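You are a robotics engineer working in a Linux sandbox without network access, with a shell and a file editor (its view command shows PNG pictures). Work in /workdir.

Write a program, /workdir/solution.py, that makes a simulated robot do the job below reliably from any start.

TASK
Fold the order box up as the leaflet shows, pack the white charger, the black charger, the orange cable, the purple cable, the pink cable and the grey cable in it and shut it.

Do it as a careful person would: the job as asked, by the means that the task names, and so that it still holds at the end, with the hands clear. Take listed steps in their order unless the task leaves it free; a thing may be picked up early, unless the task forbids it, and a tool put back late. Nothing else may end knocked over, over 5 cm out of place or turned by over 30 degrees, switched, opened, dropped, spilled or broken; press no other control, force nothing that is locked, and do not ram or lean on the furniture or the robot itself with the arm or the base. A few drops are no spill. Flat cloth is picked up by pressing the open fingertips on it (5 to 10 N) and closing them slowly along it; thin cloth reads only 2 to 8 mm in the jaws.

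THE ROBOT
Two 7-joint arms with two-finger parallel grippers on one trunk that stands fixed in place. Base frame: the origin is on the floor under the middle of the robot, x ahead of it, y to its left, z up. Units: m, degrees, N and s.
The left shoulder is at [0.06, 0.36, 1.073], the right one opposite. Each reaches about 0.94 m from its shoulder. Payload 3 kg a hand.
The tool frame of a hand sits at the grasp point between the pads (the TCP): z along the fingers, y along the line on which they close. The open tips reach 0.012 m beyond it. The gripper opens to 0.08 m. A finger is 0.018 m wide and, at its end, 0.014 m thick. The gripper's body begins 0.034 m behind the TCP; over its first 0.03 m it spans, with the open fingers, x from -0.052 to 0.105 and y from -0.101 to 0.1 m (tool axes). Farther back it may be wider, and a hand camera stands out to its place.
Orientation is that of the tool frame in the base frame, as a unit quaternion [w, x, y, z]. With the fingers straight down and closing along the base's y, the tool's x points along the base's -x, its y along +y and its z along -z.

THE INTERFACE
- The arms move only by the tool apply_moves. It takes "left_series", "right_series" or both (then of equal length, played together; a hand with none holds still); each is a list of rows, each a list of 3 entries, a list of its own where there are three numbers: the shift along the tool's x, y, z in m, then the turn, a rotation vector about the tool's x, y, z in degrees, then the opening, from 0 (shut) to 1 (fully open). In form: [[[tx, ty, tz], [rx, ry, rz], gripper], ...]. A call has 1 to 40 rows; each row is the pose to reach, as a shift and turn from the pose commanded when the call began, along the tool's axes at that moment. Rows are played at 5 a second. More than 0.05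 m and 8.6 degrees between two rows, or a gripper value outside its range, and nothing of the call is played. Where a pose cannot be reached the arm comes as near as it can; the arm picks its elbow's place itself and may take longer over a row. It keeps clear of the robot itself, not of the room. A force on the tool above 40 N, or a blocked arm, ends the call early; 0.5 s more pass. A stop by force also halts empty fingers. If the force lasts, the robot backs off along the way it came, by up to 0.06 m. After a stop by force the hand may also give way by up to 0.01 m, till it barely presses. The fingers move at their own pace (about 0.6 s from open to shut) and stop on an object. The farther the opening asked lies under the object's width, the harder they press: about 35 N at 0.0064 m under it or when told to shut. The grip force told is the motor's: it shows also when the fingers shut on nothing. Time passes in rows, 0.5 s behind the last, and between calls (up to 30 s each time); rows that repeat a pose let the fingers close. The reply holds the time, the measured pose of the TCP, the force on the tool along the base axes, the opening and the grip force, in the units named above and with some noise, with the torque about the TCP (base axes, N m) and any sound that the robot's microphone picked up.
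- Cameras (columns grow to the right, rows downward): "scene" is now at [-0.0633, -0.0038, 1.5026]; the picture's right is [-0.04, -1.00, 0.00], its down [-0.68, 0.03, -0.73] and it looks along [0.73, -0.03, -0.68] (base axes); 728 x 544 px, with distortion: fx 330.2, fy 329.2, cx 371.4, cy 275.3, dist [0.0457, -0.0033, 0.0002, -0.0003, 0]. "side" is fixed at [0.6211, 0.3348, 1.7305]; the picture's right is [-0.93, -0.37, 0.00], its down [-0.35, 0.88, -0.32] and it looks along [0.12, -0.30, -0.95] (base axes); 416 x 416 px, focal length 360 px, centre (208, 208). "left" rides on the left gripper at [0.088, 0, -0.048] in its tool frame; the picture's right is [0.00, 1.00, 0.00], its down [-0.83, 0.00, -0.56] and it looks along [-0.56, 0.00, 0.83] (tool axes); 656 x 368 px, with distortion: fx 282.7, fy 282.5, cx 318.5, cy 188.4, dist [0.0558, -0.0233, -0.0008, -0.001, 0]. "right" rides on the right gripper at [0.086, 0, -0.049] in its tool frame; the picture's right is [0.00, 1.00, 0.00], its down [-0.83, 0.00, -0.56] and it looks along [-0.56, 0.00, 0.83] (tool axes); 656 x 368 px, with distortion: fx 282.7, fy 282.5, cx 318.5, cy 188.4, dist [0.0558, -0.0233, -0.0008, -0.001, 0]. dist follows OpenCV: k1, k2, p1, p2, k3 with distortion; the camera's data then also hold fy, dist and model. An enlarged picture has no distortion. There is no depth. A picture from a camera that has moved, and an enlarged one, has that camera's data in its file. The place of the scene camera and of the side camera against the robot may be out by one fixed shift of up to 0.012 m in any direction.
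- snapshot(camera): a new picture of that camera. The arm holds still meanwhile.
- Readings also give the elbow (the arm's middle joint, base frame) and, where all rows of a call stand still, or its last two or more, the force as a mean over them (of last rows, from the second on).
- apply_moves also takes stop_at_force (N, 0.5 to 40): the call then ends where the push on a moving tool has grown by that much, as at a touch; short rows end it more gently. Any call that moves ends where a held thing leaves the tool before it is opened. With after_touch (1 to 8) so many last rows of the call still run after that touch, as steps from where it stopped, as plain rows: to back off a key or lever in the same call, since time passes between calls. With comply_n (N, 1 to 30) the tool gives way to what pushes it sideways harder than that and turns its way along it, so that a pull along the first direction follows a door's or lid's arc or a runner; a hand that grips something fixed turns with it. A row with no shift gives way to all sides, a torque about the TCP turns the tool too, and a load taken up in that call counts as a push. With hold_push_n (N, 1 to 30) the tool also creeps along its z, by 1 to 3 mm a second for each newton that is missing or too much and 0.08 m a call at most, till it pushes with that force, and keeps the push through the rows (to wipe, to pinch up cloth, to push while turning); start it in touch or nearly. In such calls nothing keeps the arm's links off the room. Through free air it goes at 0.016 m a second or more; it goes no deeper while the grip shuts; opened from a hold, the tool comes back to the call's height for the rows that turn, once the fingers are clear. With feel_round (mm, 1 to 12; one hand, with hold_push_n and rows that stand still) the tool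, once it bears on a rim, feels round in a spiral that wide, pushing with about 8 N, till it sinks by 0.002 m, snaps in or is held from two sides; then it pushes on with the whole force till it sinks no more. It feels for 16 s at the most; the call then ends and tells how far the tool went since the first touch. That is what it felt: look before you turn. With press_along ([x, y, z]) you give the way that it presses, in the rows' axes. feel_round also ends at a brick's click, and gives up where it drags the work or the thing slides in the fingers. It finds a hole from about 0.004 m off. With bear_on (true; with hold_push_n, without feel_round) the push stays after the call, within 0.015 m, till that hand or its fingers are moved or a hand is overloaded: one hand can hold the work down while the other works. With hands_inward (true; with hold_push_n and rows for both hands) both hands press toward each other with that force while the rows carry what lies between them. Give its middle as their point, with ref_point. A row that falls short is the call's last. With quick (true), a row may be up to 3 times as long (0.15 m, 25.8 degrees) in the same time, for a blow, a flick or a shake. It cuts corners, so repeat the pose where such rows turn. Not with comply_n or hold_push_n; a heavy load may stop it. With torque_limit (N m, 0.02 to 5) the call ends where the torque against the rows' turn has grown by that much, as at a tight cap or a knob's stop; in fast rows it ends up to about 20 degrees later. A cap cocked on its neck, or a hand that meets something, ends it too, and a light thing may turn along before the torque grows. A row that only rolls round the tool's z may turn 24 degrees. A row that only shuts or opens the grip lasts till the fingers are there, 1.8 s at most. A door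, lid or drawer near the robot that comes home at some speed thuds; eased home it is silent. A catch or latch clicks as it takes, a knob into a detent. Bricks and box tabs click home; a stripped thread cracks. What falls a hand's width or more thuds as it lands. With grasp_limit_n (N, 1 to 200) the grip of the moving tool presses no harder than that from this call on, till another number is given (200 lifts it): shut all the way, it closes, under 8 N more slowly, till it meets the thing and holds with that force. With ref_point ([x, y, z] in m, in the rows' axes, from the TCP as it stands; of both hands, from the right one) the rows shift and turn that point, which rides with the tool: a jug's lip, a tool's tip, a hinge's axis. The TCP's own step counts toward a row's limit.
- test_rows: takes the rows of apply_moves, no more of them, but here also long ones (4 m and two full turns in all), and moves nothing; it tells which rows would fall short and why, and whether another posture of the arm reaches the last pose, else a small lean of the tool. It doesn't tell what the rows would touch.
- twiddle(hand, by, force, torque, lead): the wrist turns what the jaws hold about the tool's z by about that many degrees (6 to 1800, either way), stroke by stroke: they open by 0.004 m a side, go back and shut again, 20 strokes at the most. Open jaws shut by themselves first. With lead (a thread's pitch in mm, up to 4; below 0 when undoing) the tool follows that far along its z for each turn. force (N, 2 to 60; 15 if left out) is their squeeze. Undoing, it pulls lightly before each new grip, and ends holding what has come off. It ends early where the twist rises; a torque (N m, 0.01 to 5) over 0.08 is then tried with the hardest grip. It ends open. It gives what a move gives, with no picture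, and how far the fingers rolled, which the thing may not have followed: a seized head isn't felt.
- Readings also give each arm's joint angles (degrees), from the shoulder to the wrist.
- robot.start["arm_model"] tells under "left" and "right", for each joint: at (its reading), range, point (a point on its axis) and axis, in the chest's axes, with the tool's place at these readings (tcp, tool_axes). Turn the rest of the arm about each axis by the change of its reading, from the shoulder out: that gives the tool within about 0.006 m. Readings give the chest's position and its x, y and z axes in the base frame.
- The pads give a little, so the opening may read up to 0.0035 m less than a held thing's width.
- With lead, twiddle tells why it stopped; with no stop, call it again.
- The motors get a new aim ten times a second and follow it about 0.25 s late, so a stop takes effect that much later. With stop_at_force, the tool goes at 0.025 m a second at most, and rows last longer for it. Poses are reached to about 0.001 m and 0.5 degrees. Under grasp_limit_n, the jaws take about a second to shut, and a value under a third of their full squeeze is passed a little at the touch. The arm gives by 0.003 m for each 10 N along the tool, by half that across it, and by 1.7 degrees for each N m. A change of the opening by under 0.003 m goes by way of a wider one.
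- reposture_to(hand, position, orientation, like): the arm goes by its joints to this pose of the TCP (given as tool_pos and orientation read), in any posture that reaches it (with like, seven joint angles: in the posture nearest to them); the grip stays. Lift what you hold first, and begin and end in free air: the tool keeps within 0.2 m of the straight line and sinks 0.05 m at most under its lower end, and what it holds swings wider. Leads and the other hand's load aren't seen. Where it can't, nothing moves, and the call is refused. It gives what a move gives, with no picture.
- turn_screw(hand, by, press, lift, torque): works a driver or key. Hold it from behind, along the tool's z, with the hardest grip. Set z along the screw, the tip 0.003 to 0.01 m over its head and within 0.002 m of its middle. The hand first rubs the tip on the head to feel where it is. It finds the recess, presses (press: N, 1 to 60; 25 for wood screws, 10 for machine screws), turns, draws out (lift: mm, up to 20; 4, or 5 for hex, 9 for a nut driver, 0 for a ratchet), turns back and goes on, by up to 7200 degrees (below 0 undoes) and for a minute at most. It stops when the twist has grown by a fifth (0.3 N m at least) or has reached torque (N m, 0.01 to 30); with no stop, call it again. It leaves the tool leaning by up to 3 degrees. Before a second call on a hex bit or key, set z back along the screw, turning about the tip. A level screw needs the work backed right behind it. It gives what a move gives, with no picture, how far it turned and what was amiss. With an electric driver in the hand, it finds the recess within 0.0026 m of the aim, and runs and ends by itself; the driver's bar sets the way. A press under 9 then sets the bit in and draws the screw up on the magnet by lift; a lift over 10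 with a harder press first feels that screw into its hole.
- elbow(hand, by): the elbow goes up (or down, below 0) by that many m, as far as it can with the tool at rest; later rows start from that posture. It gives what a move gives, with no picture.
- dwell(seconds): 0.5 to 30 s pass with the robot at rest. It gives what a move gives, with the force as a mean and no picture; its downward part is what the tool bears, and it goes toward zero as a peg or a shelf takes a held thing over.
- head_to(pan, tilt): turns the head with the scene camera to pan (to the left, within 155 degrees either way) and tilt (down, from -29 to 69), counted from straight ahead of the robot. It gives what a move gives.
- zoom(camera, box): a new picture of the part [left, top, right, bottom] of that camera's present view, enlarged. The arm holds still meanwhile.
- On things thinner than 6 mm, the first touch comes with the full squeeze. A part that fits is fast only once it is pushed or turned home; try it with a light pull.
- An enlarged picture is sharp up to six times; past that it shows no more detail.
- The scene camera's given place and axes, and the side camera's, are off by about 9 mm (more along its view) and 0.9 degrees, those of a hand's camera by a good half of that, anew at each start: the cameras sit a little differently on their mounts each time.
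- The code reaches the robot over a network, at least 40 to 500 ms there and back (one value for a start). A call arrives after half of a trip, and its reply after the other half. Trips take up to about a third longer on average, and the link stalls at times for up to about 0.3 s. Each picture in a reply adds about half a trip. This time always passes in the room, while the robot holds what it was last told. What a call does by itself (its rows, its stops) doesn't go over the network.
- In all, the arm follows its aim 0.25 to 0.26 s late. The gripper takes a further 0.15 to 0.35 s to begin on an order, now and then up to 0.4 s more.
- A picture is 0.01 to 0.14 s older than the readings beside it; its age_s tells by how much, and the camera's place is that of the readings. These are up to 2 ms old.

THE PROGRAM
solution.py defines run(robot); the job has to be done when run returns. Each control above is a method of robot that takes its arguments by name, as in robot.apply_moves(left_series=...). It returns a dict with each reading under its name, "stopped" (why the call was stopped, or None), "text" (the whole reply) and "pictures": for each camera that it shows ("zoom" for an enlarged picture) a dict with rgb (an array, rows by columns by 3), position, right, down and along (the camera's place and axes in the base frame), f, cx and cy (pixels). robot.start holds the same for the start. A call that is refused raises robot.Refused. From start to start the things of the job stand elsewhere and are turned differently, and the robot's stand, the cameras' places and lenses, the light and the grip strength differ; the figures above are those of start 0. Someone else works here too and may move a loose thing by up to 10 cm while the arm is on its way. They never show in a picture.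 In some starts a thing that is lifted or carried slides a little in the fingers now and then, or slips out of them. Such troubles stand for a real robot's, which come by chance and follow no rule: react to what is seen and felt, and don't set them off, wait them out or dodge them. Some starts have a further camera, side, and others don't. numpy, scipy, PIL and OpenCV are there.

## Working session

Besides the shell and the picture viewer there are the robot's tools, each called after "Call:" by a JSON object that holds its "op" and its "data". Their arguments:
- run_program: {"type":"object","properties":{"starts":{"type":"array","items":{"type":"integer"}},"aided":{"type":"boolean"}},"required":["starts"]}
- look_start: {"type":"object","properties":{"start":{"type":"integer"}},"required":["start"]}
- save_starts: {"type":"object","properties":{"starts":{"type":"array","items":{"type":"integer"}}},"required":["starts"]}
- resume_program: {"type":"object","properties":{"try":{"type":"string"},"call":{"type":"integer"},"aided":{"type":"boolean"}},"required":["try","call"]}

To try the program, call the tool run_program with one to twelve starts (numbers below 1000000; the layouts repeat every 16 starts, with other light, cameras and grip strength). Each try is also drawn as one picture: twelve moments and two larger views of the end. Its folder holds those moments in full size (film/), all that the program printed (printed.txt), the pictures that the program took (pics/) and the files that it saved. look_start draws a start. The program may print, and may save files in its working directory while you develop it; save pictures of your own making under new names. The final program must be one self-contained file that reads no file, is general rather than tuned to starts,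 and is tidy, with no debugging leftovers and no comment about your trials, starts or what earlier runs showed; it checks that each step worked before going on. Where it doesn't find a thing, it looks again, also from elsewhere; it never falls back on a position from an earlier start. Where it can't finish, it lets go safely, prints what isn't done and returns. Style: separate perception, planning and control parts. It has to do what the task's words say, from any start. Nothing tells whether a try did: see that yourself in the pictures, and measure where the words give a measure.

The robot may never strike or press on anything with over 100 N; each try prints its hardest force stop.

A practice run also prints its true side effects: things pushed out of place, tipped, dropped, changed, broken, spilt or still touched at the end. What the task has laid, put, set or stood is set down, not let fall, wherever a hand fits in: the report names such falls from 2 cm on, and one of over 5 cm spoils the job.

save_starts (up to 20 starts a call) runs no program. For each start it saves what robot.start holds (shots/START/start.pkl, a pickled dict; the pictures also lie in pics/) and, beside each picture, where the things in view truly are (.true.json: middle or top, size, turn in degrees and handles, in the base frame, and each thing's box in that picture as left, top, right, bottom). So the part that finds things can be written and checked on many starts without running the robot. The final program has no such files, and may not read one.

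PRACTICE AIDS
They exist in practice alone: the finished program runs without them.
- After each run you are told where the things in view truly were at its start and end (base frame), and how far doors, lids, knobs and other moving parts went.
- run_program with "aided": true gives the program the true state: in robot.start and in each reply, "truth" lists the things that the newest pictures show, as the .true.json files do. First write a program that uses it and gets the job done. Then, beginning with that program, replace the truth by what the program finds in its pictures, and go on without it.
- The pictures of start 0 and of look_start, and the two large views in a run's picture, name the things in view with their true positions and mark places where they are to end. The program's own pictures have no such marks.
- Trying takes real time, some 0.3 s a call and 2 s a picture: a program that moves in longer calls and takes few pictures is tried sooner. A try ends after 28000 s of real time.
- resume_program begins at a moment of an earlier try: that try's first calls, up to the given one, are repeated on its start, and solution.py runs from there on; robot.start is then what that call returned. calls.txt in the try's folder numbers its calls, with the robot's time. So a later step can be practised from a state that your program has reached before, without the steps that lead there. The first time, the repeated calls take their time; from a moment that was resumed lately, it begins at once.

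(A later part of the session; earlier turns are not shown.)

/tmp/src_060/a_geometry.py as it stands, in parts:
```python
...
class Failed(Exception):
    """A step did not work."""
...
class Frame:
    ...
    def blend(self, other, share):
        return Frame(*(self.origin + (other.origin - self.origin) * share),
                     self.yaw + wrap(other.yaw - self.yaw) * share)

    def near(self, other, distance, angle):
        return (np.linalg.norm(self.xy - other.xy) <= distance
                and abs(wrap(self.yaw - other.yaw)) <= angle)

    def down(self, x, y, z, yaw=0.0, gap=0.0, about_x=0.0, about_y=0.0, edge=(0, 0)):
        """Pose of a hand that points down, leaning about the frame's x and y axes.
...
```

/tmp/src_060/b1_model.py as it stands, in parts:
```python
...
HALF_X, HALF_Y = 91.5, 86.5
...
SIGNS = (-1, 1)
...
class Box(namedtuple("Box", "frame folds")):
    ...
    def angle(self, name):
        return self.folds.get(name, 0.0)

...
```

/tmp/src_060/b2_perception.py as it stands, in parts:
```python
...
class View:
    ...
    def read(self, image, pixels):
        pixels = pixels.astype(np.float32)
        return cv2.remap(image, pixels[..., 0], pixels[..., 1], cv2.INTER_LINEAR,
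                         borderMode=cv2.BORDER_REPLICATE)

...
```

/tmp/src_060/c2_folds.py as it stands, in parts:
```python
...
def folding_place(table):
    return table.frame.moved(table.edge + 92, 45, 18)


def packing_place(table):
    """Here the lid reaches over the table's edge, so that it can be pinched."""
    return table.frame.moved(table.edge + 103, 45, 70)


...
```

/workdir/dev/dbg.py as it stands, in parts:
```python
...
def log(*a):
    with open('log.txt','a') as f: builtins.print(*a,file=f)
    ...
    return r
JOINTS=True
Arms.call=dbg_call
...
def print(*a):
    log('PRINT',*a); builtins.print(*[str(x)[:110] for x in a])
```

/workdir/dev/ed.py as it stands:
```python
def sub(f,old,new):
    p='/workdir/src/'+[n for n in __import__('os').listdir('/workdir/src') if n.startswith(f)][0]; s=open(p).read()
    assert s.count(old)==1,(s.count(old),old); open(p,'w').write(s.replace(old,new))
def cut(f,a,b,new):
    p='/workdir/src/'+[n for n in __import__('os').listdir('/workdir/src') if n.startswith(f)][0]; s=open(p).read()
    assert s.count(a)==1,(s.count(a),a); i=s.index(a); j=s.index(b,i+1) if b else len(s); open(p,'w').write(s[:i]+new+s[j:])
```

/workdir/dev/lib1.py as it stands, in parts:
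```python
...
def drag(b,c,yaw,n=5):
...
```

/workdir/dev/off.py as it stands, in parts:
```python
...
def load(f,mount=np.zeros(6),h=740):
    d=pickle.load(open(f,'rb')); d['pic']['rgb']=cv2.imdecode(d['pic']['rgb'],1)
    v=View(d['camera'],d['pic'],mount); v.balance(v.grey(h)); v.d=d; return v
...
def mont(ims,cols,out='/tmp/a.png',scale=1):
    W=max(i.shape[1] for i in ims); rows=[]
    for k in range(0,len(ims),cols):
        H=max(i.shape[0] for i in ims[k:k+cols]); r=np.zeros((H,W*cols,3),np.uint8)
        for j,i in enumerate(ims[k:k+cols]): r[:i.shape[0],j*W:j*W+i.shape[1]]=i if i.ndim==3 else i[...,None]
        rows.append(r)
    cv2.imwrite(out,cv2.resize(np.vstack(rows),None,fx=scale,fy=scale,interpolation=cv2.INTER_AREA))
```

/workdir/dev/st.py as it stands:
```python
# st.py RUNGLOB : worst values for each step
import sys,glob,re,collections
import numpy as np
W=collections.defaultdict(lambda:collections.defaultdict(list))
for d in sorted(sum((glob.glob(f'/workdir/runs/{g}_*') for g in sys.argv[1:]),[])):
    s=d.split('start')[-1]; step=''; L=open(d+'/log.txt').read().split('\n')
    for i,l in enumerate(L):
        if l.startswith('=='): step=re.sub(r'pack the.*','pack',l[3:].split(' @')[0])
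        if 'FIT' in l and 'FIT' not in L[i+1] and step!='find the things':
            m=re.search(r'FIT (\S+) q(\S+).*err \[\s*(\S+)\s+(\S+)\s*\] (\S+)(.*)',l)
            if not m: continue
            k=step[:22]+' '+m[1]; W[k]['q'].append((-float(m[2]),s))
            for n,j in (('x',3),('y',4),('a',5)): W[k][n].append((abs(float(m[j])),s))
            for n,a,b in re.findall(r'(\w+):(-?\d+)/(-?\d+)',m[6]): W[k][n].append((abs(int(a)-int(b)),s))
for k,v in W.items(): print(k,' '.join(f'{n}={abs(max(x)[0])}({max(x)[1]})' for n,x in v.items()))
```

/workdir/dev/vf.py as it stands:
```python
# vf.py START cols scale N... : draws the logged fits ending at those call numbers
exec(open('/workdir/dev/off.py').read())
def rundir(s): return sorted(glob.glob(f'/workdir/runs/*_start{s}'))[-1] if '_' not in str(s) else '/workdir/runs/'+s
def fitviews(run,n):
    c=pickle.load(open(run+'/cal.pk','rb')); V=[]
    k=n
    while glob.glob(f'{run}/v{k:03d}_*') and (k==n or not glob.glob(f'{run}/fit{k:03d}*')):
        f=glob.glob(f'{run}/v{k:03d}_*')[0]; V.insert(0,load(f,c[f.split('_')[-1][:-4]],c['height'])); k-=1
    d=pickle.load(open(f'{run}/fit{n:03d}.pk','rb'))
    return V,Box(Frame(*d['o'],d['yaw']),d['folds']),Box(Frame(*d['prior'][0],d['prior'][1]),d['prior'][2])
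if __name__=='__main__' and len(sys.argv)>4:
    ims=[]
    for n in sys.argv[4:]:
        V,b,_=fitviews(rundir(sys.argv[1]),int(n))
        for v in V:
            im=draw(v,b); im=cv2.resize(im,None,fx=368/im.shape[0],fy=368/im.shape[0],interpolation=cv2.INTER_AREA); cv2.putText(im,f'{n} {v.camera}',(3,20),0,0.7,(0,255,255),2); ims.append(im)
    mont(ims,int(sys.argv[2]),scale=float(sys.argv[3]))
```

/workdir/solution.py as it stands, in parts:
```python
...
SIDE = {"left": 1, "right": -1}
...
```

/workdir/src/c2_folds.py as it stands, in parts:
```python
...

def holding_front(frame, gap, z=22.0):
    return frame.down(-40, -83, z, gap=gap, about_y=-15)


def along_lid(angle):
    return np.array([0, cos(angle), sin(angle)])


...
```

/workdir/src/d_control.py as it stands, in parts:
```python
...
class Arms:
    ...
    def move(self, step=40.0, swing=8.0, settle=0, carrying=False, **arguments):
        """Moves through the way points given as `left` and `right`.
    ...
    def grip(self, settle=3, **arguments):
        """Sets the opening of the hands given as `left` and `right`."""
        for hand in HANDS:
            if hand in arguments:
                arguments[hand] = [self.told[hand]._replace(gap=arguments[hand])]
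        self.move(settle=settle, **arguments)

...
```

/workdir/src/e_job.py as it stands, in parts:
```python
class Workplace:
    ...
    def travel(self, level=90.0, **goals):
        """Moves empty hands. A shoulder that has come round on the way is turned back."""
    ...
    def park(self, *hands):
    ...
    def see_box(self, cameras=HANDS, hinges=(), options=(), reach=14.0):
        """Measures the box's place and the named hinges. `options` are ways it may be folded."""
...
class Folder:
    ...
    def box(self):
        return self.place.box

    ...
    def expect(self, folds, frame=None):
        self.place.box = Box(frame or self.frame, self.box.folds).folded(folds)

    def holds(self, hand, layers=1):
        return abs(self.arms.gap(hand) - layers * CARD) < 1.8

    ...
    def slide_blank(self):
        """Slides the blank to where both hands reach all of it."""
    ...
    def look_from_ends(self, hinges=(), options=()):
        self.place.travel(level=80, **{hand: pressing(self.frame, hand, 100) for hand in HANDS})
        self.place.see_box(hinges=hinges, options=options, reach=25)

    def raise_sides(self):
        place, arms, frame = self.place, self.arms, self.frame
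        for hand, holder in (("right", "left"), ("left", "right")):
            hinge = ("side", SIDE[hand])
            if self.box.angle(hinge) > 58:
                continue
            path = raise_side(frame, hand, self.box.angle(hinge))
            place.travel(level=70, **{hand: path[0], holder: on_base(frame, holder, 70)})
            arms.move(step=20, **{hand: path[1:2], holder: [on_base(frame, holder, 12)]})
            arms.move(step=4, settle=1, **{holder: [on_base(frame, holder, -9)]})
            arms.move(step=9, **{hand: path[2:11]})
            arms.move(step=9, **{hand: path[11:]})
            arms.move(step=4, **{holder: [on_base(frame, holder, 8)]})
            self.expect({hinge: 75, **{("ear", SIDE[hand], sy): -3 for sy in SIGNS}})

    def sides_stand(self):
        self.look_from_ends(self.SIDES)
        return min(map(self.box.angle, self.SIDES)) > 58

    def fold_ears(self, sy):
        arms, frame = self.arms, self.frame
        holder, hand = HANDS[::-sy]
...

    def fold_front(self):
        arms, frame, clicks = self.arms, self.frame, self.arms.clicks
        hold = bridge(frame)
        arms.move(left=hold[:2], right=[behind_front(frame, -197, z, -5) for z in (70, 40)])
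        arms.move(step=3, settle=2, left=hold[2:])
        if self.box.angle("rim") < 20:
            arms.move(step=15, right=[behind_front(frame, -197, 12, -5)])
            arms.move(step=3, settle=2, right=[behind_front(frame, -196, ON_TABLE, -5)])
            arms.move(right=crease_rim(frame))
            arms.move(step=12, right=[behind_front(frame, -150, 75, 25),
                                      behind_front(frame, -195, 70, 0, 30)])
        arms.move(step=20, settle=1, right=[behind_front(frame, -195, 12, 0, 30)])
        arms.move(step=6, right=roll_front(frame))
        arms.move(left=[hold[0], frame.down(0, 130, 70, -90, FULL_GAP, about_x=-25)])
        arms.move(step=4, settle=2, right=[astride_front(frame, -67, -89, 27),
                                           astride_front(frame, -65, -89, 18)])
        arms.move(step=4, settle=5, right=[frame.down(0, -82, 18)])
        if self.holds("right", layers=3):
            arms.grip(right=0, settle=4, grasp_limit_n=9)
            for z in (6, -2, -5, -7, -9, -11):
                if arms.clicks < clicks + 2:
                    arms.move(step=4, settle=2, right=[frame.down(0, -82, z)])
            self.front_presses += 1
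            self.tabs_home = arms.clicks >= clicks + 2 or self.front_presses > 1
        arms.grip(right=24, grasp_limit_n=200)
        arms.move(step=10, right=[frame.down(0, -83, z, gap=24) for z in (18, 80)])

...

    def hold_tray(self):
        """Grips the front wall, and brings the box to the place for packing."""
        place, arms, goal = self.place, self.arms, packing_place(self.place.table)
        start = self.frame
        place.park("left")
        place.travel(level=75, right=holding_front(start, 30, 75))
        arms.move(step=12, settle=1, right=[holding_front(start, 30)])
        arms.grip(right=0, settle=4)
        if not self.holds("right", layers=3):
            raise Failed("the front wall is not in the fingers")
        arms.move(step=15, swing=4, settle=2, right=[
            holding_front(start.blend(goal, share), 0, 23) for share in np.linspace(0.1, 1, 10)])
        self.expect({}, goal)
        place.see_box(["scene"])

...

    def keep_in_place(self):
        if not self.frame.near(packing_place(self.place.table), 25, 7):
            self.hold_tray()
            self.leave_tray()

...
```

View /workdir/runs/063_start97/film.png

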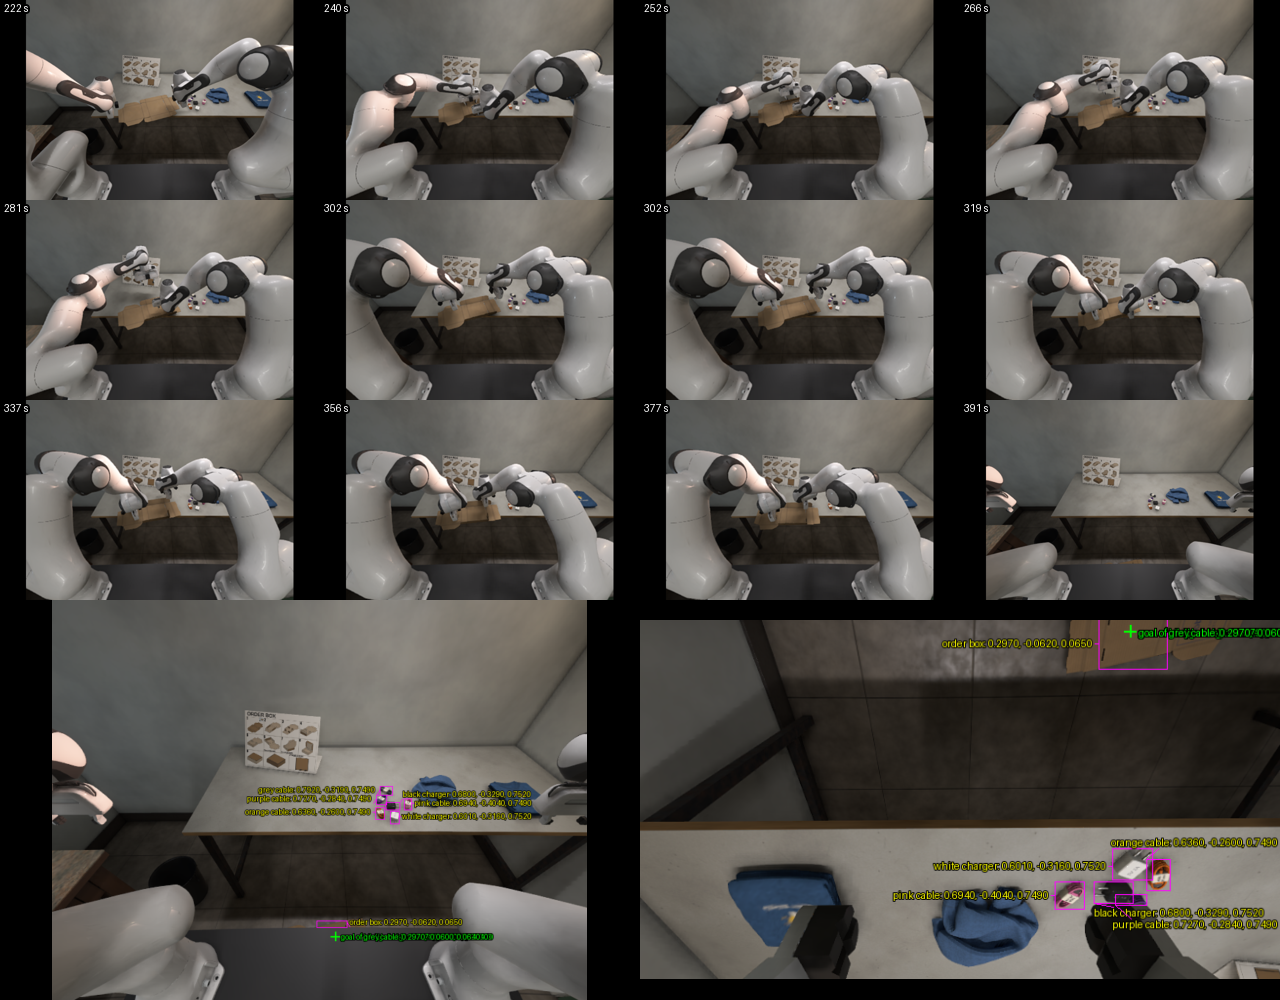

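```bash
cd /workdir && cat > dev/t16.py <<'E'
import glob,re,pickle,numpy as np,collections,sys
R=collections.defaultdict(lambda:collections.defaultdict(list))
for run in glob.glob(f'/workdir/runs/{sys.argv[1]}_*'):
    edge=pickle.load(open(sorted(glob.glob(run+'/st*.pk'))[-1],'rb'))['table'][0]; t=None
    for l in open(run+'/log.txt'):
        if l.startswith('=='): t=l[3:].split('@')[0][:22]
        m=re.match(r'\s+FIT \S+ q\S+ \[\s*(\S+)\s+(\S+)\s+\S+\s*\] (\S+)',l)
        if m and t and not t.startswith('find'):
            if t.startswith('pack'): t='pack'
            R[t]['x'].append(float(m[1])-edge); R[t]['y'].append(float(m[2])); R[t]['yaw'].append(float(m[3]))
            for n,a,b in re.findall(r'(\w+):(-?\d+)/(-?\d+)',l): R[t][n].append(int(a))
for t in R: print(t,' '.join(f'{k}:{min(v):.0f}..{max(v):.0f}' for k,v in R[t].items()))
E
python3 dev/t16.py '05[79]'
```

```text
lay out the blank  x:91..198 y:-46..258 yaw:-22..32
raise the sides  x:90..95 y:43..46 yaw:18..19 LS:70..77 RS:68..76
fold in the front ears x:89..95 y:44..47 yaw:18..19 LS:71..74 RS:66..71 LFE:90..95 RFE:91..93
fold in the back ears  x:86..94 y:43..46 yaw:18..19 LS:74..75 RS:73..77 LBE:91..94 RBE:88..91
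fold the front wall  x:78..102 y:23..90 yaw:17..21
crease the back wall a x:101..106 y:42..47 yaw:68..71 BW:27..32
crease the lid's wings x:100..106 y:42..50 yaw:70..72 BW:27..32 LW:51..52 RW:46..52
pack x:99..106 y:42..51 yaw:70..73
swing the lid over  x:99..148 y:31..50 yaw:70..72 BW:26..31 LID:1..67 LW:42..88 RW:45..87
tuck in the flap  x:139..149 y:27..37 yaw:68..72 LID:66..104
fold in the ears  x:86..94 y:40..45 yaw:18..19 LS:72..76 RS:68..77 LFE:89..94 RFE:93..97 LBE:90..94 RBE:89..92
turn the box  x:100..103 y:43..45 yaw:70..71
make room  x:150..188 y:102..226 yaw:-21..32
```

```bash
cd /workdir && cat > /tmp/e.py <<'E'
exec(open('/workdir/dev/ed.py').read())
cut('c2','def holding_front(','def along_lid','''def holding_side(frame, opened, z=22.0):
    return frame.down(-HALF_X - 9 * opened, -20, z, 90, 64 * opened)


def holding_front(frame, opened, z=22.0):
    return frame.down(-40, -83, z, gap=30 * opened, about_y=-15)


''')
sub('e_','''    def raise_sides(self):
        place, arms, frame = self.place, self.arms, self.frame
        for hand, holder in (("right", "left"), ("left", "right")):
            hinge = ("side", SIDE[hand])
            if self.box.angle(hinge) > 58:
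                continue
''','''    def drag(self, holding, layers, goal):
        """Grips a wall with the right hand, and brings the box to the goal."""
        place, arms, start = self.place, self.arms, self.frame
        place.park("left")
        place.travel(level=75, right=holding(start, True, 75))
        arms.move(step=12, settle=1, right=[holding(start, True)])
        arms.move(settle=4, right=[holding(start, False)])
        if not self.holds("right", layers):
            raise Failed("the wall is not in the fingers")
        arms.move(step=15, swing=4, settle=2, right=[
            holding(start.blend(goal, share), False, 23) for share in np.linspace(0.1, 1, 10)])
        self.expect({}, goal)

    def keep_blank_in_place(self):
        goal = folding_place(self.place.table)
        if self.frame.near(goal, 14, 5):
            return
        if self.box.angle(("side", -1)) > 40:
            self.drag(holding_side, 1, goal)
            self.arms.move(settle=3, right=[holding_side(goal, True)])
        elif self.box.angle(("side", -1)) < 10:
            self.slide_blank()
        self.look_from_ends(self.SIDES)
        if not self.frame.near(goal, 30, 9):
            raise Failed("the box has shifted")

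    def stands(self, sx):
        """A side is bent no further once an ear of it is folded in."""
        return (self.box.angle(("side", sx)) > 63
                or max(self.box.angle(("ear", sx, sy)) for sy in SIGNS) > 45)

    def raise_sides(self):
        self.keep_blank_in_place()
        place, arms, frame = self.place, self.arms, self.frame
        for hand, holder in (("right", "left"), ("left", "right")):
            hinge = ("side", SIDE[hand])
            if self.stands(SIDE[hand]):
                continue
''')
sub('e_','''        return min(map(self.box.angle, self.SIDES)) > 58

    def fold_ears(self, sy):
''','''        return all(map(self.stands, SIGNS))

    def fold_ears(self, sy):
        if not all(map(self.stands, SIGNS)):
            self.raise_sides()
            if not self.sides_stand():
                return
        self.keep_blank_in_place()
''')
sub('e_','''    def fold_front(self):
''','''    def fold_front(self):
        self.keep_blank_in_place()
''')
cut('e_','    def hold_tray(self):','    def keep_in_place','''    def hold_tray(self):
        self.drag(holding_front, 3, packing_place(self.place.table))
        self.place.see_box(["scene"])

    def leave_tray(self):
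        self.arms.grip(right=30)
        self.arms.move(right=[holding_front(self.frame, True, 90),
                              self.frame.down(-200, -20, 200, gap=60)])

''')
import re
p='/workdir/src/e_job.py'; s=open(p).read().replace('keep_in_place','keep_tray_in_place'); open(p,'w').write(s)
E
python3 /tmp/e.py; sed -i 's/^JOINTS=True/JOINTS=False/' dev/dbg.py; ls runs/063_start97/st*; grep -n "t30[24]" runs/063_start97/log.txt | cut -c1-40; grep -E " 30[24]\.[0-9] s" runs/063_start97/calls.txt; sed -n '65,100p' runs/060_start97/calls.txt | tr '\n' ';'
python3 - <<'E'
exec(open('/workdir/dev/off.py').read())
mont([cv2.resize(cv2.imread(f'/workdir/runs/060_start97/pics/{n}.png'),None,fx=s,fy=s) for n,s in (('100_right',1),('118_zoom',0.9))],2)
E
```

```text
runs/063_start97/st141.pk
runs/063_start97/st144.pk
80:139 t302 look_from_ends:1817 B605,37,
81:140 t302 look_from_ends:1818 B605,37,
82:141 t302 look_from_ends:1818 B605,37,
87:142 t304 look_from_ends:1817 B605,37,
88:143 t304 look_from_ends:1818 B605,37,
89:144 t304 look_from_ends:1818 B605,37,
150 302.1 s apply_moves
151 302.2 s snapshot
152 302.3 s snapshot
153 304.2 s apply_moves
154 304.3 s snapshot
155 304.4 s snapshot
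65 144.7 s apply_moves;66 144.7 s snapshot;67 148.4 s apply_moves;68 150.8 s apply_moves;69 152.5 s apply_moves;70 153.7 s apply_moves;71 158.4 s apply_moves;72 160.9 s apply_moves;73 162.7 s apply_moves;74 164.3 s apply_moves;75 171.4 s apply_moves;76 175.3 s apply_moves;77 175.4 s snapshot;78 178.1 s apply_moves;79 180.5 s apply_moves;80 182.3 s apply_moves;81 183.5 s apply_moves;82 186.4 s apply_moves;83 188.1 s apply_moves;84 191.1 s apply_moves;85 193.7 s apply_moves;86 195.4 s apply_moves;87 197.0 s apply_moves;88 198.8 s apply_moves;89 203.4 s apply_moves;90 203.4 s zoom;91 203.8 s zoom;92 207.1 s zoom;93 214.8 s apply_moves;94 214.9 s snapshot;95 217.6 s apply_moves;96 220.0 s apply_moves;97 221.8 s apply_moves;98 223.1 s apply_moves;99 226.1 s apply_moves;100 228.8 s apply_moves;
```

View /tmp/a.png

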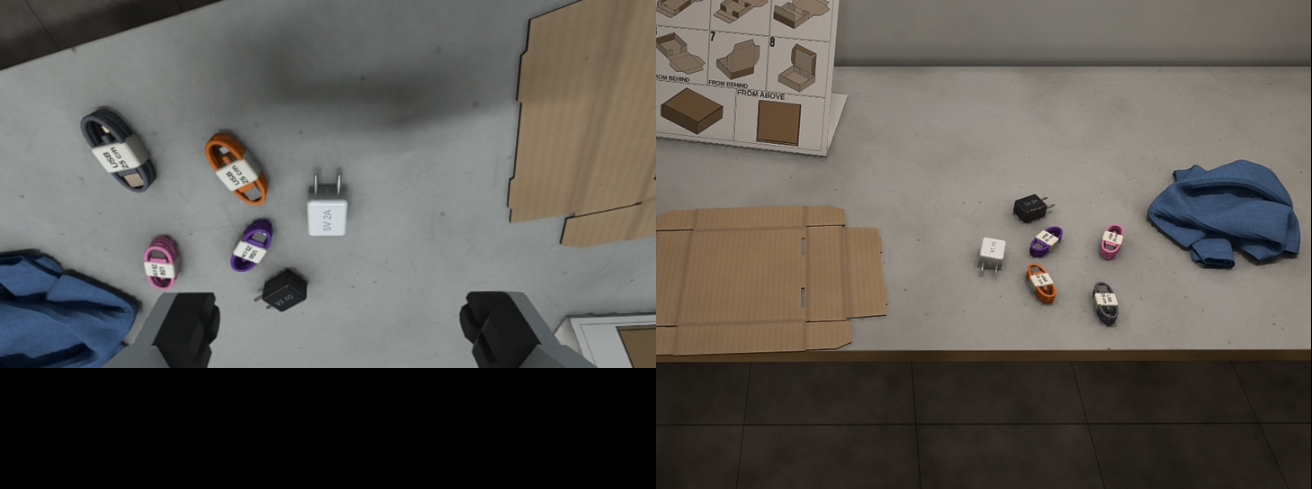

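```bash
cd /workdir && dev/mk from=063_start97:144 stop="crease the lid"
```

```text
(no output)
```

Call:
{"op": "resume_program", "data": {"try": "063_start97", "call": 155, "aided": true}}

```text
start 97: the program ran to its end; ended at 525 s after 81 calls; force stops 0; side effects: none; picture: runs/064_start97/film.png
truly, at the start (base frame, m): order box middle [0.669, 0.149, 0.741], turned 2.0 degrees; white charger middle [0.869, 0.11, 0.752], turned 164.0 degrees; order box inside top [0.669, 0.15, 0.743], turned 2.0 degrees; black charger middle [0.734, -0.145, 0.752], turned -77.0 degrees; orange cable middle [0.653, -0.133, 0.749], turned -156.0 degrees; purple cable middle [0.727, -0.284, 0.749], turned -46.0 degrees; pink cable middle [0.868, -0.15, 0.749], turned 40.0 degrees; grey cable middle [0.833, -0.068, 0.749], turned -165.0 degrees; order box left back ear middle [0.548, 0.255, 0.741], turned to 0.0 degrees (shut 90.0, open 0.0); order box left side middle [0.553, 0.144, 0.741], turned to 0.0 degrees (shut 90.0, open 0.0); order box back wall middle [0.665, 0.26, 0.741], turned to -0.0 degrees (shut 90.0, open 0.0); order box left lid wing middle [0.554, 0.365, 0.741], turned to 0.0 degrees (shut 90.0, open 0.0); order box left front ear middle [0.558, 0.031, 0.741], turned to -0.0 degrees (shut 90.0, open 0.0); order box lid middle [0.66, 0.367, 0.741], turned to 0.0 degrees (shut 90.0, open 0.0); order box front wall middle [0.674, 0.037, 0.741], turned to -0.0 degrees (shut 90.0, open 0.0); order box wall top middle [0.675, 0.008, 0.741], turned to -0.0 degrees (shut 90.0, open 0.0)
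truly, at the end (base frame, m): order box middle [0.649, 0.045, 0.741], turned 70.0 degrees; white charger middle [0.601, -0.316, 0.752], turned 155.0 degrees; order box inside top [0.647, 0.046, 0.743], turned 70.0 degrees; black charger middle [0.68, -0.329, 0.752], turned -92.0 degrees; orange cable middle [0.636, -0.26, 0.749], turned -168.0 degrees; purple cable middle [0.727, -0.284, 0.749], turned -46.0 degrees; pink cable middle [0.694, -0.404, 0.749], turned -29.0 degrees; grey cable middle [0.792, -0.319, 0.749], turned -132.0 degrees; order box right lid wing middle [0.51, 0.209, 0.831], turned to -0.7 degrees (shut 90.0, open 0.0); order box lid flap middle [0.429, 0.125, 0.909], turned to 53.1 degrees (shut 90.0, open 0.0); order box left side middle [0.618, -0.042, 0.767], turned to 88.8 degrees (shut 90.0, open 0.0); order box lid middle [0.476, 0.108, 0.829], turned to 15.2 degrees (shut 90.0, open 0.0); order box left front ear middle [0.706, -0.042, 0.767], turned to 89.6 degrees (shut 90.0, open 0.0); order box left back ear middle [0.549, 0.013, 0.767], turned to 89.3 degrees (shut 90.0, open 0.0); order box wall top middle [0.728, 0.016, 0.792], turned to 78.3 degrees (shut 90.0, open 0.0); order box right back ear middle [0.593, 0.133, 0.767], turned to 91.0 degrees (shut 90.0, open 0.0)
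truly, parts that move: order box left back ear turns from 90 (shut) to 0 (open) degrees: 0 at the start, -0.6 to 131.7 on the way, 89.3 at the end; order box left side turns from 90 (shut) to 0 (open) degrees: 0 at the start, 0 to 89.9 on the way, 88.8 at the end; order box back wall turns from 90 (shut) to 0 (open) degrees: -0 at the start, -0.7 to 0.3 on the way, -0.1 at the end; order box left lid wing turns from 90 (shut) to 0 (open) degrees: 0 at the start, 0 to 0 on the way, 0 at the end; order box left front ear turns from 90 (shut) to 0 (open) degrees: -0 at the start, -0.6 to 134.9 on the way, 89.6 at the end; order box lid turns from 90 (shut) to 0 (open) degrees: 0 at the start, 0 to 15.2 on the way, 15.2 at the end; order box front wall turns from 90 (shut) to 0 (open) degrees: -0 at the start, -0.1 to 90.1 on the way, 89.5 at the end; order box wall top turns from 90 (shut) to 0 (open) degrees: -0 at the start, -0.2 to 81.1 on the way, 78.3 at the end
```

```bash
cd /workdir && dev/lg 97 | head -24; dev/lg 97 | grep -E 'FIT|==|PRINT|!!' | tail -18
```

```text
== fold in the front ears @144
145 t309 park:1456 B605,37,18 LS=73 RS=60 | l:-82,637,313
146 t312 drag:1828 B605,37,18 LS=73 RS=60 | r:-101,-19,88 g64.3
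147 t313 drag:1829 B605,37,18 LS=73 RS=60 | r:-101,-19,35 g64.3
148 t315 drag:1830 B605,36,17 RS=60 | r:-92,-19,35 g2.8
149 t318 drag:1833 B637,43,18 RS=59 | r:-91,-18,36 g2.8
150 t319 keep_blank_in_place:1843 B634,42,18 LS=74 RS=59 | r:-97,-17,36 g64.3
151 t324 look_from_ends:1821 B634,42,18 | l:3,186,114 g69.9 r:4,-156,115 g70.4
 FIT l+r q1.00 [633.2 42.3 740.2] 17.4 err [-0.7 0.5] -0.6 
 FIT l+r q1.00 [633.1 42.2 740.2] 17.4 err [-0.8 0.5] -0.6 LS:71/74 RS:58/59
154 t328 raise_sides:1863 B634,42,18 LS=74 RS=59 | l:158,24,82 r:-54,-44,86
155 t330 raise_sides:1864 B634,42,18 LS=74 RS=59 | l:158,24,24 r:-53,-43,28
156 t332 raise_sides:1865 B635,43,18 LS=74 RS=59 | r:-55,-43,16 F-7,-3,22
157 t335 raise_sides:1866 B635,43,18 LS=74 RS=115 | l:88,25,46 F3,1,1 g79 r:-55,-43,16 F-6,-3,21
158 t340 raise_sides:1867 B635,43,18 LS=74 RS=76 RFE=-7 RBE=-7 | l:133,24,80 r:-55,-43,16 F-6,-2,23
159 t342 raise_sides:1868 B634,43,18 LS=74 RS=76 RFE=-7 RBE=-7 | r:-56,-45,22
160 t346 look_from_ends:1821 B634,43,18 RFE=-7 | l:1,184,114 g69.8 r:-4,-158,114 g70.3
 FIT l+r q0.86 [633.3 42.4 740.2] 17.4 err [-0.8 -0.4] -0.6 
 FIT l+r q0.99 [633.3 42.4 740.2] 17.4 err [-0.8 -0.4] -0.6 LS:71/74 RS:68/76
163 t348 fold_ears:1883 B634,43,18 | l:1,184,25 g69.8
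164 t350 fold_ears:1884 B634,43,18 | l:0,184,16 F0,1,11 g69.8
165 t353 fold_ears:1888 B634,43,18 LS=74 RBE=-7 | l:0,184,16 F0,2,11 g69.8 r:-133,-103,82 g46.4
166 t361 fold_ears:1889 B635,43,18 LS=75 LFE=135 | l:0,184,16 F-2,0,12 g69.8 r:-84,-64,30 g37.8
167 t364 fold_ears:1889 B635,43,18 LS=74 | l:0,184,16 F-3,1,11 g69.8 r:-84,-104,84 g49.7
 FIT l+r q1.00 [633.1 42.2 740.2] 17.4 err [-0.8 0.5] -0.6 LS:71/74 RS:58/59
 FIT l+r q0.86 [633.3 42.4 740.2] 17.4 err [-0.8 -0.4] -0.6 
 FIT l+r q0.99 [633.3 42.4 740.2] 17.4 err [-0.8 -0.4] -0.6 LS:71/74 RS:68/76
 FIT l+r q0.97 [631.6 42. 740.2] 16.8 err [-0.3 0.1] -0.2 
 FIT l+r q0.96 [631.6 42. 740.2] 16.8 err [-0.4 0.1] -0.2 LS:71/74 RS:68/75 LFE:96/88 RFE:92/89
== fold in the back ears @174
 FIT l+r q0.94 [627.8 40.5 740.2] 18.1 err [-0.4 -0.4] -0.9 
 FIT l+r q0.99 [627.8 40.5 740.2] 18.1 err [-0.4 -0.4] -0.9 LS:74/74 RS:77/75 LBE:92/90 RBE:93/92
== fold the front wall @186
 !! ['stopped in row 9 (right hand): the held thing left the tool
 !! ['heard: click,click']
 FIT l+r q0.99 [627. 41.8 740.2] 17.3 err [-0.7 1.1] -0.7 
== crease the back wall and the flap @209
 FIT s q0.78 [660.1 45.6 740.2] 69.8 err [3.5 -10.6] -0.2 
 !! ['the right forearm leant on something,up to 8 N']
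 FIT s q0.54 [654.5 46.7 740.2] 69.8 err [3.5 -4.6] -0.2 
 FIT s q0.83 [654.1 46.2 740.2] 70.3 err [2.8 -4.4] 0.3 BW:45/-0
== crease the lid's wings @225
```

```bash
cd /workdir && dev/lg 97 '== crease the back' | cut -c1-220; python3 - <<'E'
import pickle,glob
for f in sorted(glob.glob('/workdir/runs/064_start97/v2*.pkl'))[-3:]:
    d=pickle.load(open(f,'rb')); r=d['reply']; print(f[-14:],r['right_joint angles'],r['right_elbow'],r['left_joint angles'],[ (n,d['truth'][n]['now']) for n in ('back wall','lid','lid flap') if n in d['fresh']])
E
```

```text
== crease the back wall and the flap @209
210 t483 park:1456 B628,41,18 | l:-106,643,309 g78.7
211 t484 park:1461 B628,41,18 | l:-104,642,312 g78.7 J-16,-33,-26,151,-16,60,-30
212 t488 drag:1828 B628,41,18 | r:-44,-82,86 g29.5
213 t490 drag:1829 B628,41,18 | r:-44,-82,33 g29.5
214 t492 drag:1830 B628,42,18 | r:-44,-83,33 g9.5
215 t496 drag:1833 B649,46,70 | r:-45,-83,34 g9.3
 FIT s q0.78 [660.1 45.6 740.2] 69.8 err [3.5 -10.6] -0.2 
217 t500 level:1798 B648,45,70 | l:115,346,150 g78.7 J-41,16,16,161,79,86,-86
218 t502 crease_lid:1950 B648,45,70 | l:74,316,2 g49.8
219 t504 crease_lid:1951 B648,45,70 | l:74,316,2 g2.4
220 t513 crease_lid:1955 B650,46,69 tilt1 FL=44 | l:69,203,198 F1,1,2 g2.4
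 !! ['the right forearm leant on something,up to 8 N']
221 t518 crease_lid:1955 B648,45,70 FL=54 | l:73,205,189 g2.4
222 t520 crease_lid:1958 B649,45,70 | l:164,181,248 g24.4
223 t522 leave_tray:1935 B649,45,70 | r:-44,-83,34 g30.1
224 t525 leave_tray:1936 B649,45,70 WT=78 LID=15 FL=53 | r:-195,-29,210 F0,0,2 g60.5
 FIT s q0.54 [654.5 46.7 740.2] 69.8 err [3.5 -4.6] -0.2 
 FIT s q0.83 [654.1 46.2 740.2] 70.3 err [2.8 -4.4] 0.3 BW:45/-0
== crease the lid's wings @225
v209_right.pkl [-9.8, 42.2, 33.9, 100.0, -17.5, 44.6, -78.6] [0.3248, -0.3618, 1.2626] [2.8, 17.3, 12.2, 134.8, 12.0, 23.4, -68.5] [('back wall', -0.1), ('lid', 0.1)]
v216_scene.pkl [4.2, 56.2, 25.5, 87.7, -18.7, 30.9, -36.9] [0.3611, -0.3013, 1.1879] [-16.0, -33.0, -26.5, 150.6, -16.1, 60.4, -30.5] []
v225_scene.pkl [-10.2, 18.0, 32.7, 117.0, -13.0, 48.5, -40.0] [0.2298, -0.3453, 1.3482] [-26.8, 18.4, 23.9, 115.0, 35.8, 89.3, 65.6] [('lid', 15.2), ('lid flap', 53.1)]
```

View /workdir/runs/064_start97/film.png

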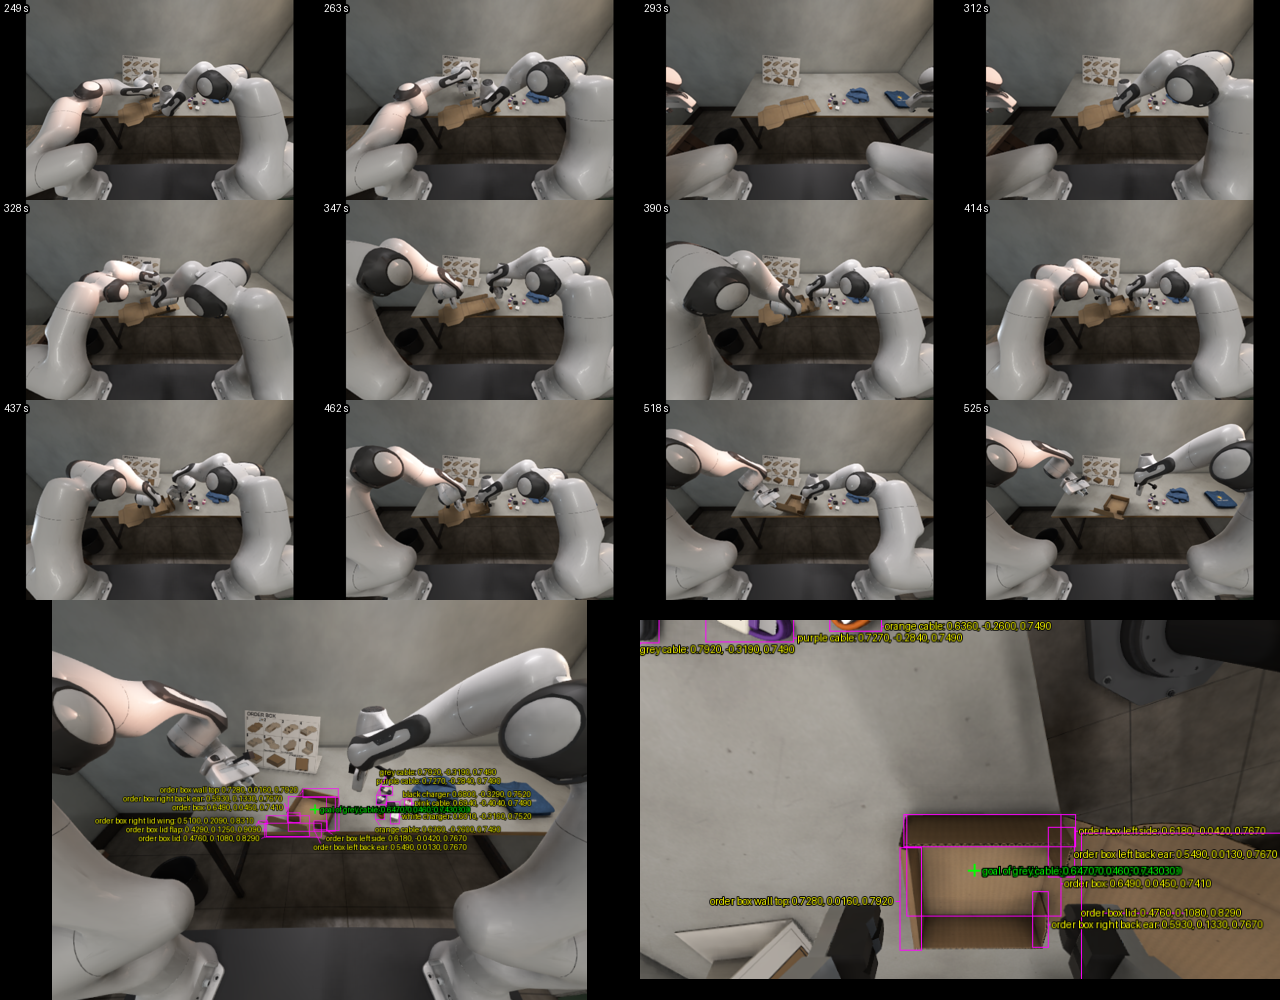

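```bash
cd /workdir && grep -c leant runs/05[6-9]*/log.txt | grep -v ':0'; python3 dev/st.py 059; python3 dev/vf.py 064_start97 2 1.5 216 225
```

```text
runs/059_start29/log.txt:1
make room s q=0.94(25) x=0.1(25) y=0.8(25) a=0.7(25)
lay out the blank l+r q=0.81(26) x=0.9(25) y=1.3(25) a=0.6(31)
raise the sides l+r q=0.97(31) x=0.7(30) y=1.0(31) a=0.7(30) LS=4(35) RS=8(28)
fold in the front ears l+r q=0.94(27) x=0.8(26) y=0.6(25) a=0.8(27) LS=3(35) RS=9(27) LFE=5(35) RFE=2(31)
fold in the back ears l+r q=0.97(28) x=1.1(26) y=1.0(26) a=0.6(26) LS=2(26) RS=2(31) LBE=4(35) RBE=4(35)
fold the front wall l+r q=0.97(26) x=1.0(25) y=1.4(35) a=0.6(29)
crease the back wall a s q=0.71(31) x=1.5(27) y=2.6(27) a=0.6(27) BW=32(27)
crease the lid's wings l+r+s q=0.74(27) x=1.6(27) y=2.6(27) a=0.6(27) BW=2(27)
crease the lid's wings s q=0.7(27) x=1.8(27) y=2.3(27) a=0.9(27) BW=2(27) LW=1(35) RW=5(27)
pack r+s q=0.54(26) x=2.5(27) y=2.0(27) a=1.6(27)
swing the lid over s q=0.7(27) x=1.1(35) y=2.7(27) a=0.9(27) BW=2(30)
swing the lid over l+r+s q=0.59(27) x=2.2(27) y=3.2(27) a=0.9(25) BW=2(27) LID=3(27) LW=5(30) RW=4(27)
tuck in the flap l+r+s q=0.72(25) x=2.1(27) y=2.5(25) a=0.4(30) LID=1(35)
tuck in the flap s q=0.73(27) x=1.8(29) y=2.5(25) a=0.7(27) LID=2(35)
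pack s q=0.65(31) x=1.2(31) y=2.4(27) a=0.9(27)
```

View /tmp/a.png

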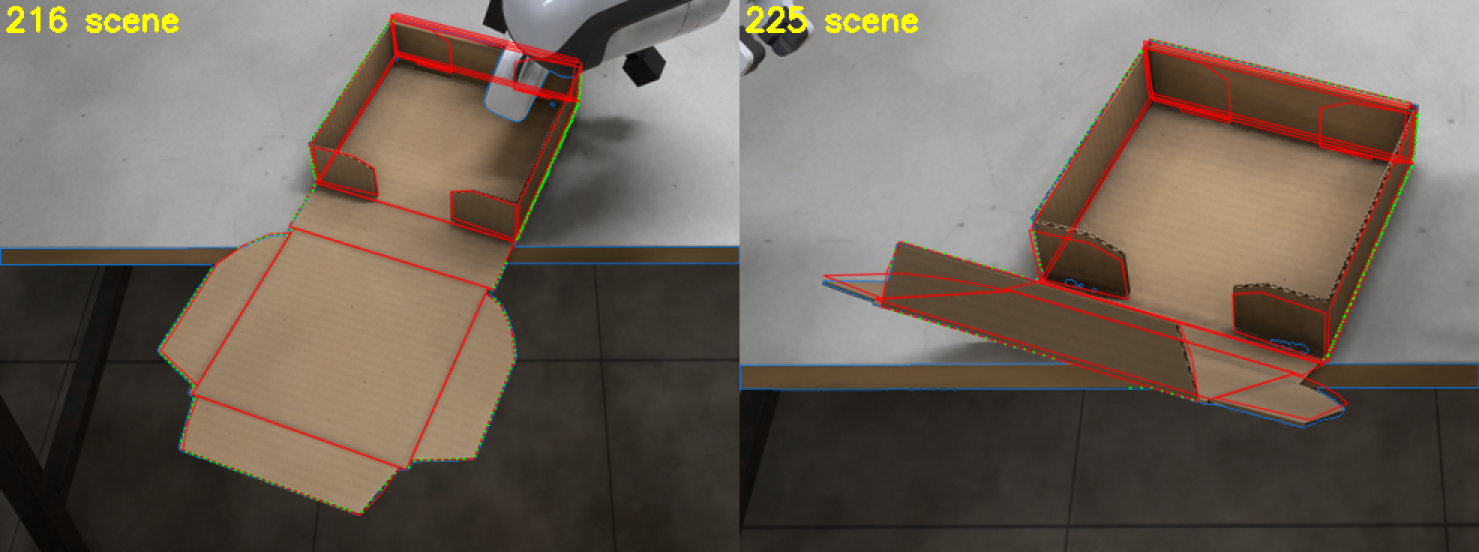

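```bash
cd /workdir && dev/lg 061_start97 | grep -E 'FIT|ITEMS s' | head -12; python3 - <<'E'
import pickle,numpy as np,glob
np.set_printoptions(precision=1,suppress=True)
for r in ['061_start97','061_start103']+[f'059_start{s}' for s in (25,26,27,28,29)]:
    c=pickle.load(open(f'/workdir/runs/{r}/cal.pk','rb')); print(r,c['scene'])
for f in ['061_start97/v004','061_start97/v022','061_start97/v023','064_start97/v216']:
    d=pickle.load(open(f'/workdir/runs/{f}_scene.pkl','rb'))['pic']; print(f,{k:v for k,v in d.items() if k!='rgb'})
E
grep -B3 leant runs/059_start29/log.txt | cut -c1-150
```

```text
 FIT s q0.69 [647.7 154.8 736.3] 2.4 err [-21. 6.7] 0.4 
 FIT l+l+l+r+r+r q0.31 [672.9 154.6 740.2] 2.9 err [4.2 5.4] 0.9 
 FIT l+l+l+r+r+r q0.99 [668.8 148.3 740.2] 1.9 err [-0.2 -0.7] -0.1 
 FIT l+l+l+r+r+r q0.99 [668.8 148.3 740.2] 1.9 err [-0.3 -0.7] -0.1 
 FIT s+s q0.71 [668.8 148.3 740.2] 1.9 err [-0.3 -0.7] -0.1 
 ITEMS s whi:0.79[-2. -2.]1 bla:0.74[3. 3.]-2 ora:0.78[6. 1.]0 pur:0.79[3. 4.]1 pin:0.77[-4. 3.]1 gre:0.83[-3. 2.]0
 ITEMS s whi:0.74[9. 0.]3 bla:0.76[4. 4.]-2 ora:0.79[7. 1.]1 pur:0.78[3. 4.]-1 pin:0.77[4. 4.]1 gre:0.82[-1. 5.]-1
 FIT l+r q1.00 [668.5 148. 740.2] 2.2 err [-0.6 -1. ] 0.2 
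 FIT l+r q0.98 [636.1 44.1 740.2] 17.8 err [-1.1 -0.6] -0.2 
061_start97 [  6.  -46.   18.3   1.4  -0.   -0.2]
061_start103 [7.4 4.1 6.4 0.1 0.5 0.8]
059_start25 [-3.5  0.  -9.   0.4  0.1  0.2]
059_start26 [-12.3 -10.6  -3.3  -0.3  -0.    0.5]
059_start27 [-2.2  2.3  4.4 -0.2  0.1  0.4]
059_start28 [ 9.5 -8.5 22.1 -0.4 -0.1 -0.9]
059_start29 [-2.8 -3.  10.9 -1.1 -0.2  1.2]
061_start97/v004 {'position': array([-0.1, -0. ,  1.5]), 'right': array([-0., -1.,  0.]), 'down': array([-0.7,  0. , -0.7]), 'along': array([ 0.7, -0. , -0.7]), 'f': 533.6, 'cx': 382.4, 'cy': 283.5, 'age_s': 0.101}
061_start97/v022 {'position': array([-0.1, -0. ,  1.5]), 'right': array([-0., -1.,  0.]), 'down': array([-0.7,  0. , -0.7]), 'along': array([ 0.7, -0. , -0.7]), 'f': 1213.7, 'cx': 644.7, 'cy': 224.2, 'age_s': 0.104}
061_start97/v023 {'position': array([-0.1, -0. ,  1.5]), 'right': array([-0., -1.,  0.]), 'down': array([-0.7,  0. , -0.7]), 'along': array([ 0.7, -0. , -0.7]), 'f': 828.3, 'cx': 222.8, 'cy': 283.4, 'age_s': 0.127}
064_start97/v216 {'position': array([-0.1, -0. ,  1.5]), 'right': array([-0., -1.,  0.]), 'down': array([-0.7,  0. , -0.7]), 'along': array([ 0.7, -0. , -0.7]), 'f': 1130.9, 'cx': 501.1, 'cy': 92.7, 'age_s': 0.111}
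155 t426 crease_lid:1863 B639,44,70 LS=89 LFE=90 RFE=90 FW=90 WT=79 IW=101 | l:68,328,1 F0,0,0 g50.1
156 t429 crease_lid:1864 B639,44,70 LS=89 LFE=90 RFE=90 FW=90 WT=79 IW=101 | l:68,328,1 F0,0,0 g2.7
157 t438 crease_lid:1868 B639,44,70 LS=89 LFE=90 RFE=90 FW=90 WT=79 IW=102 FL=48 | l:68,211,198 F1,0,0 g2.7
    !! ['the right forearm leant on something, up to 6 N']
```

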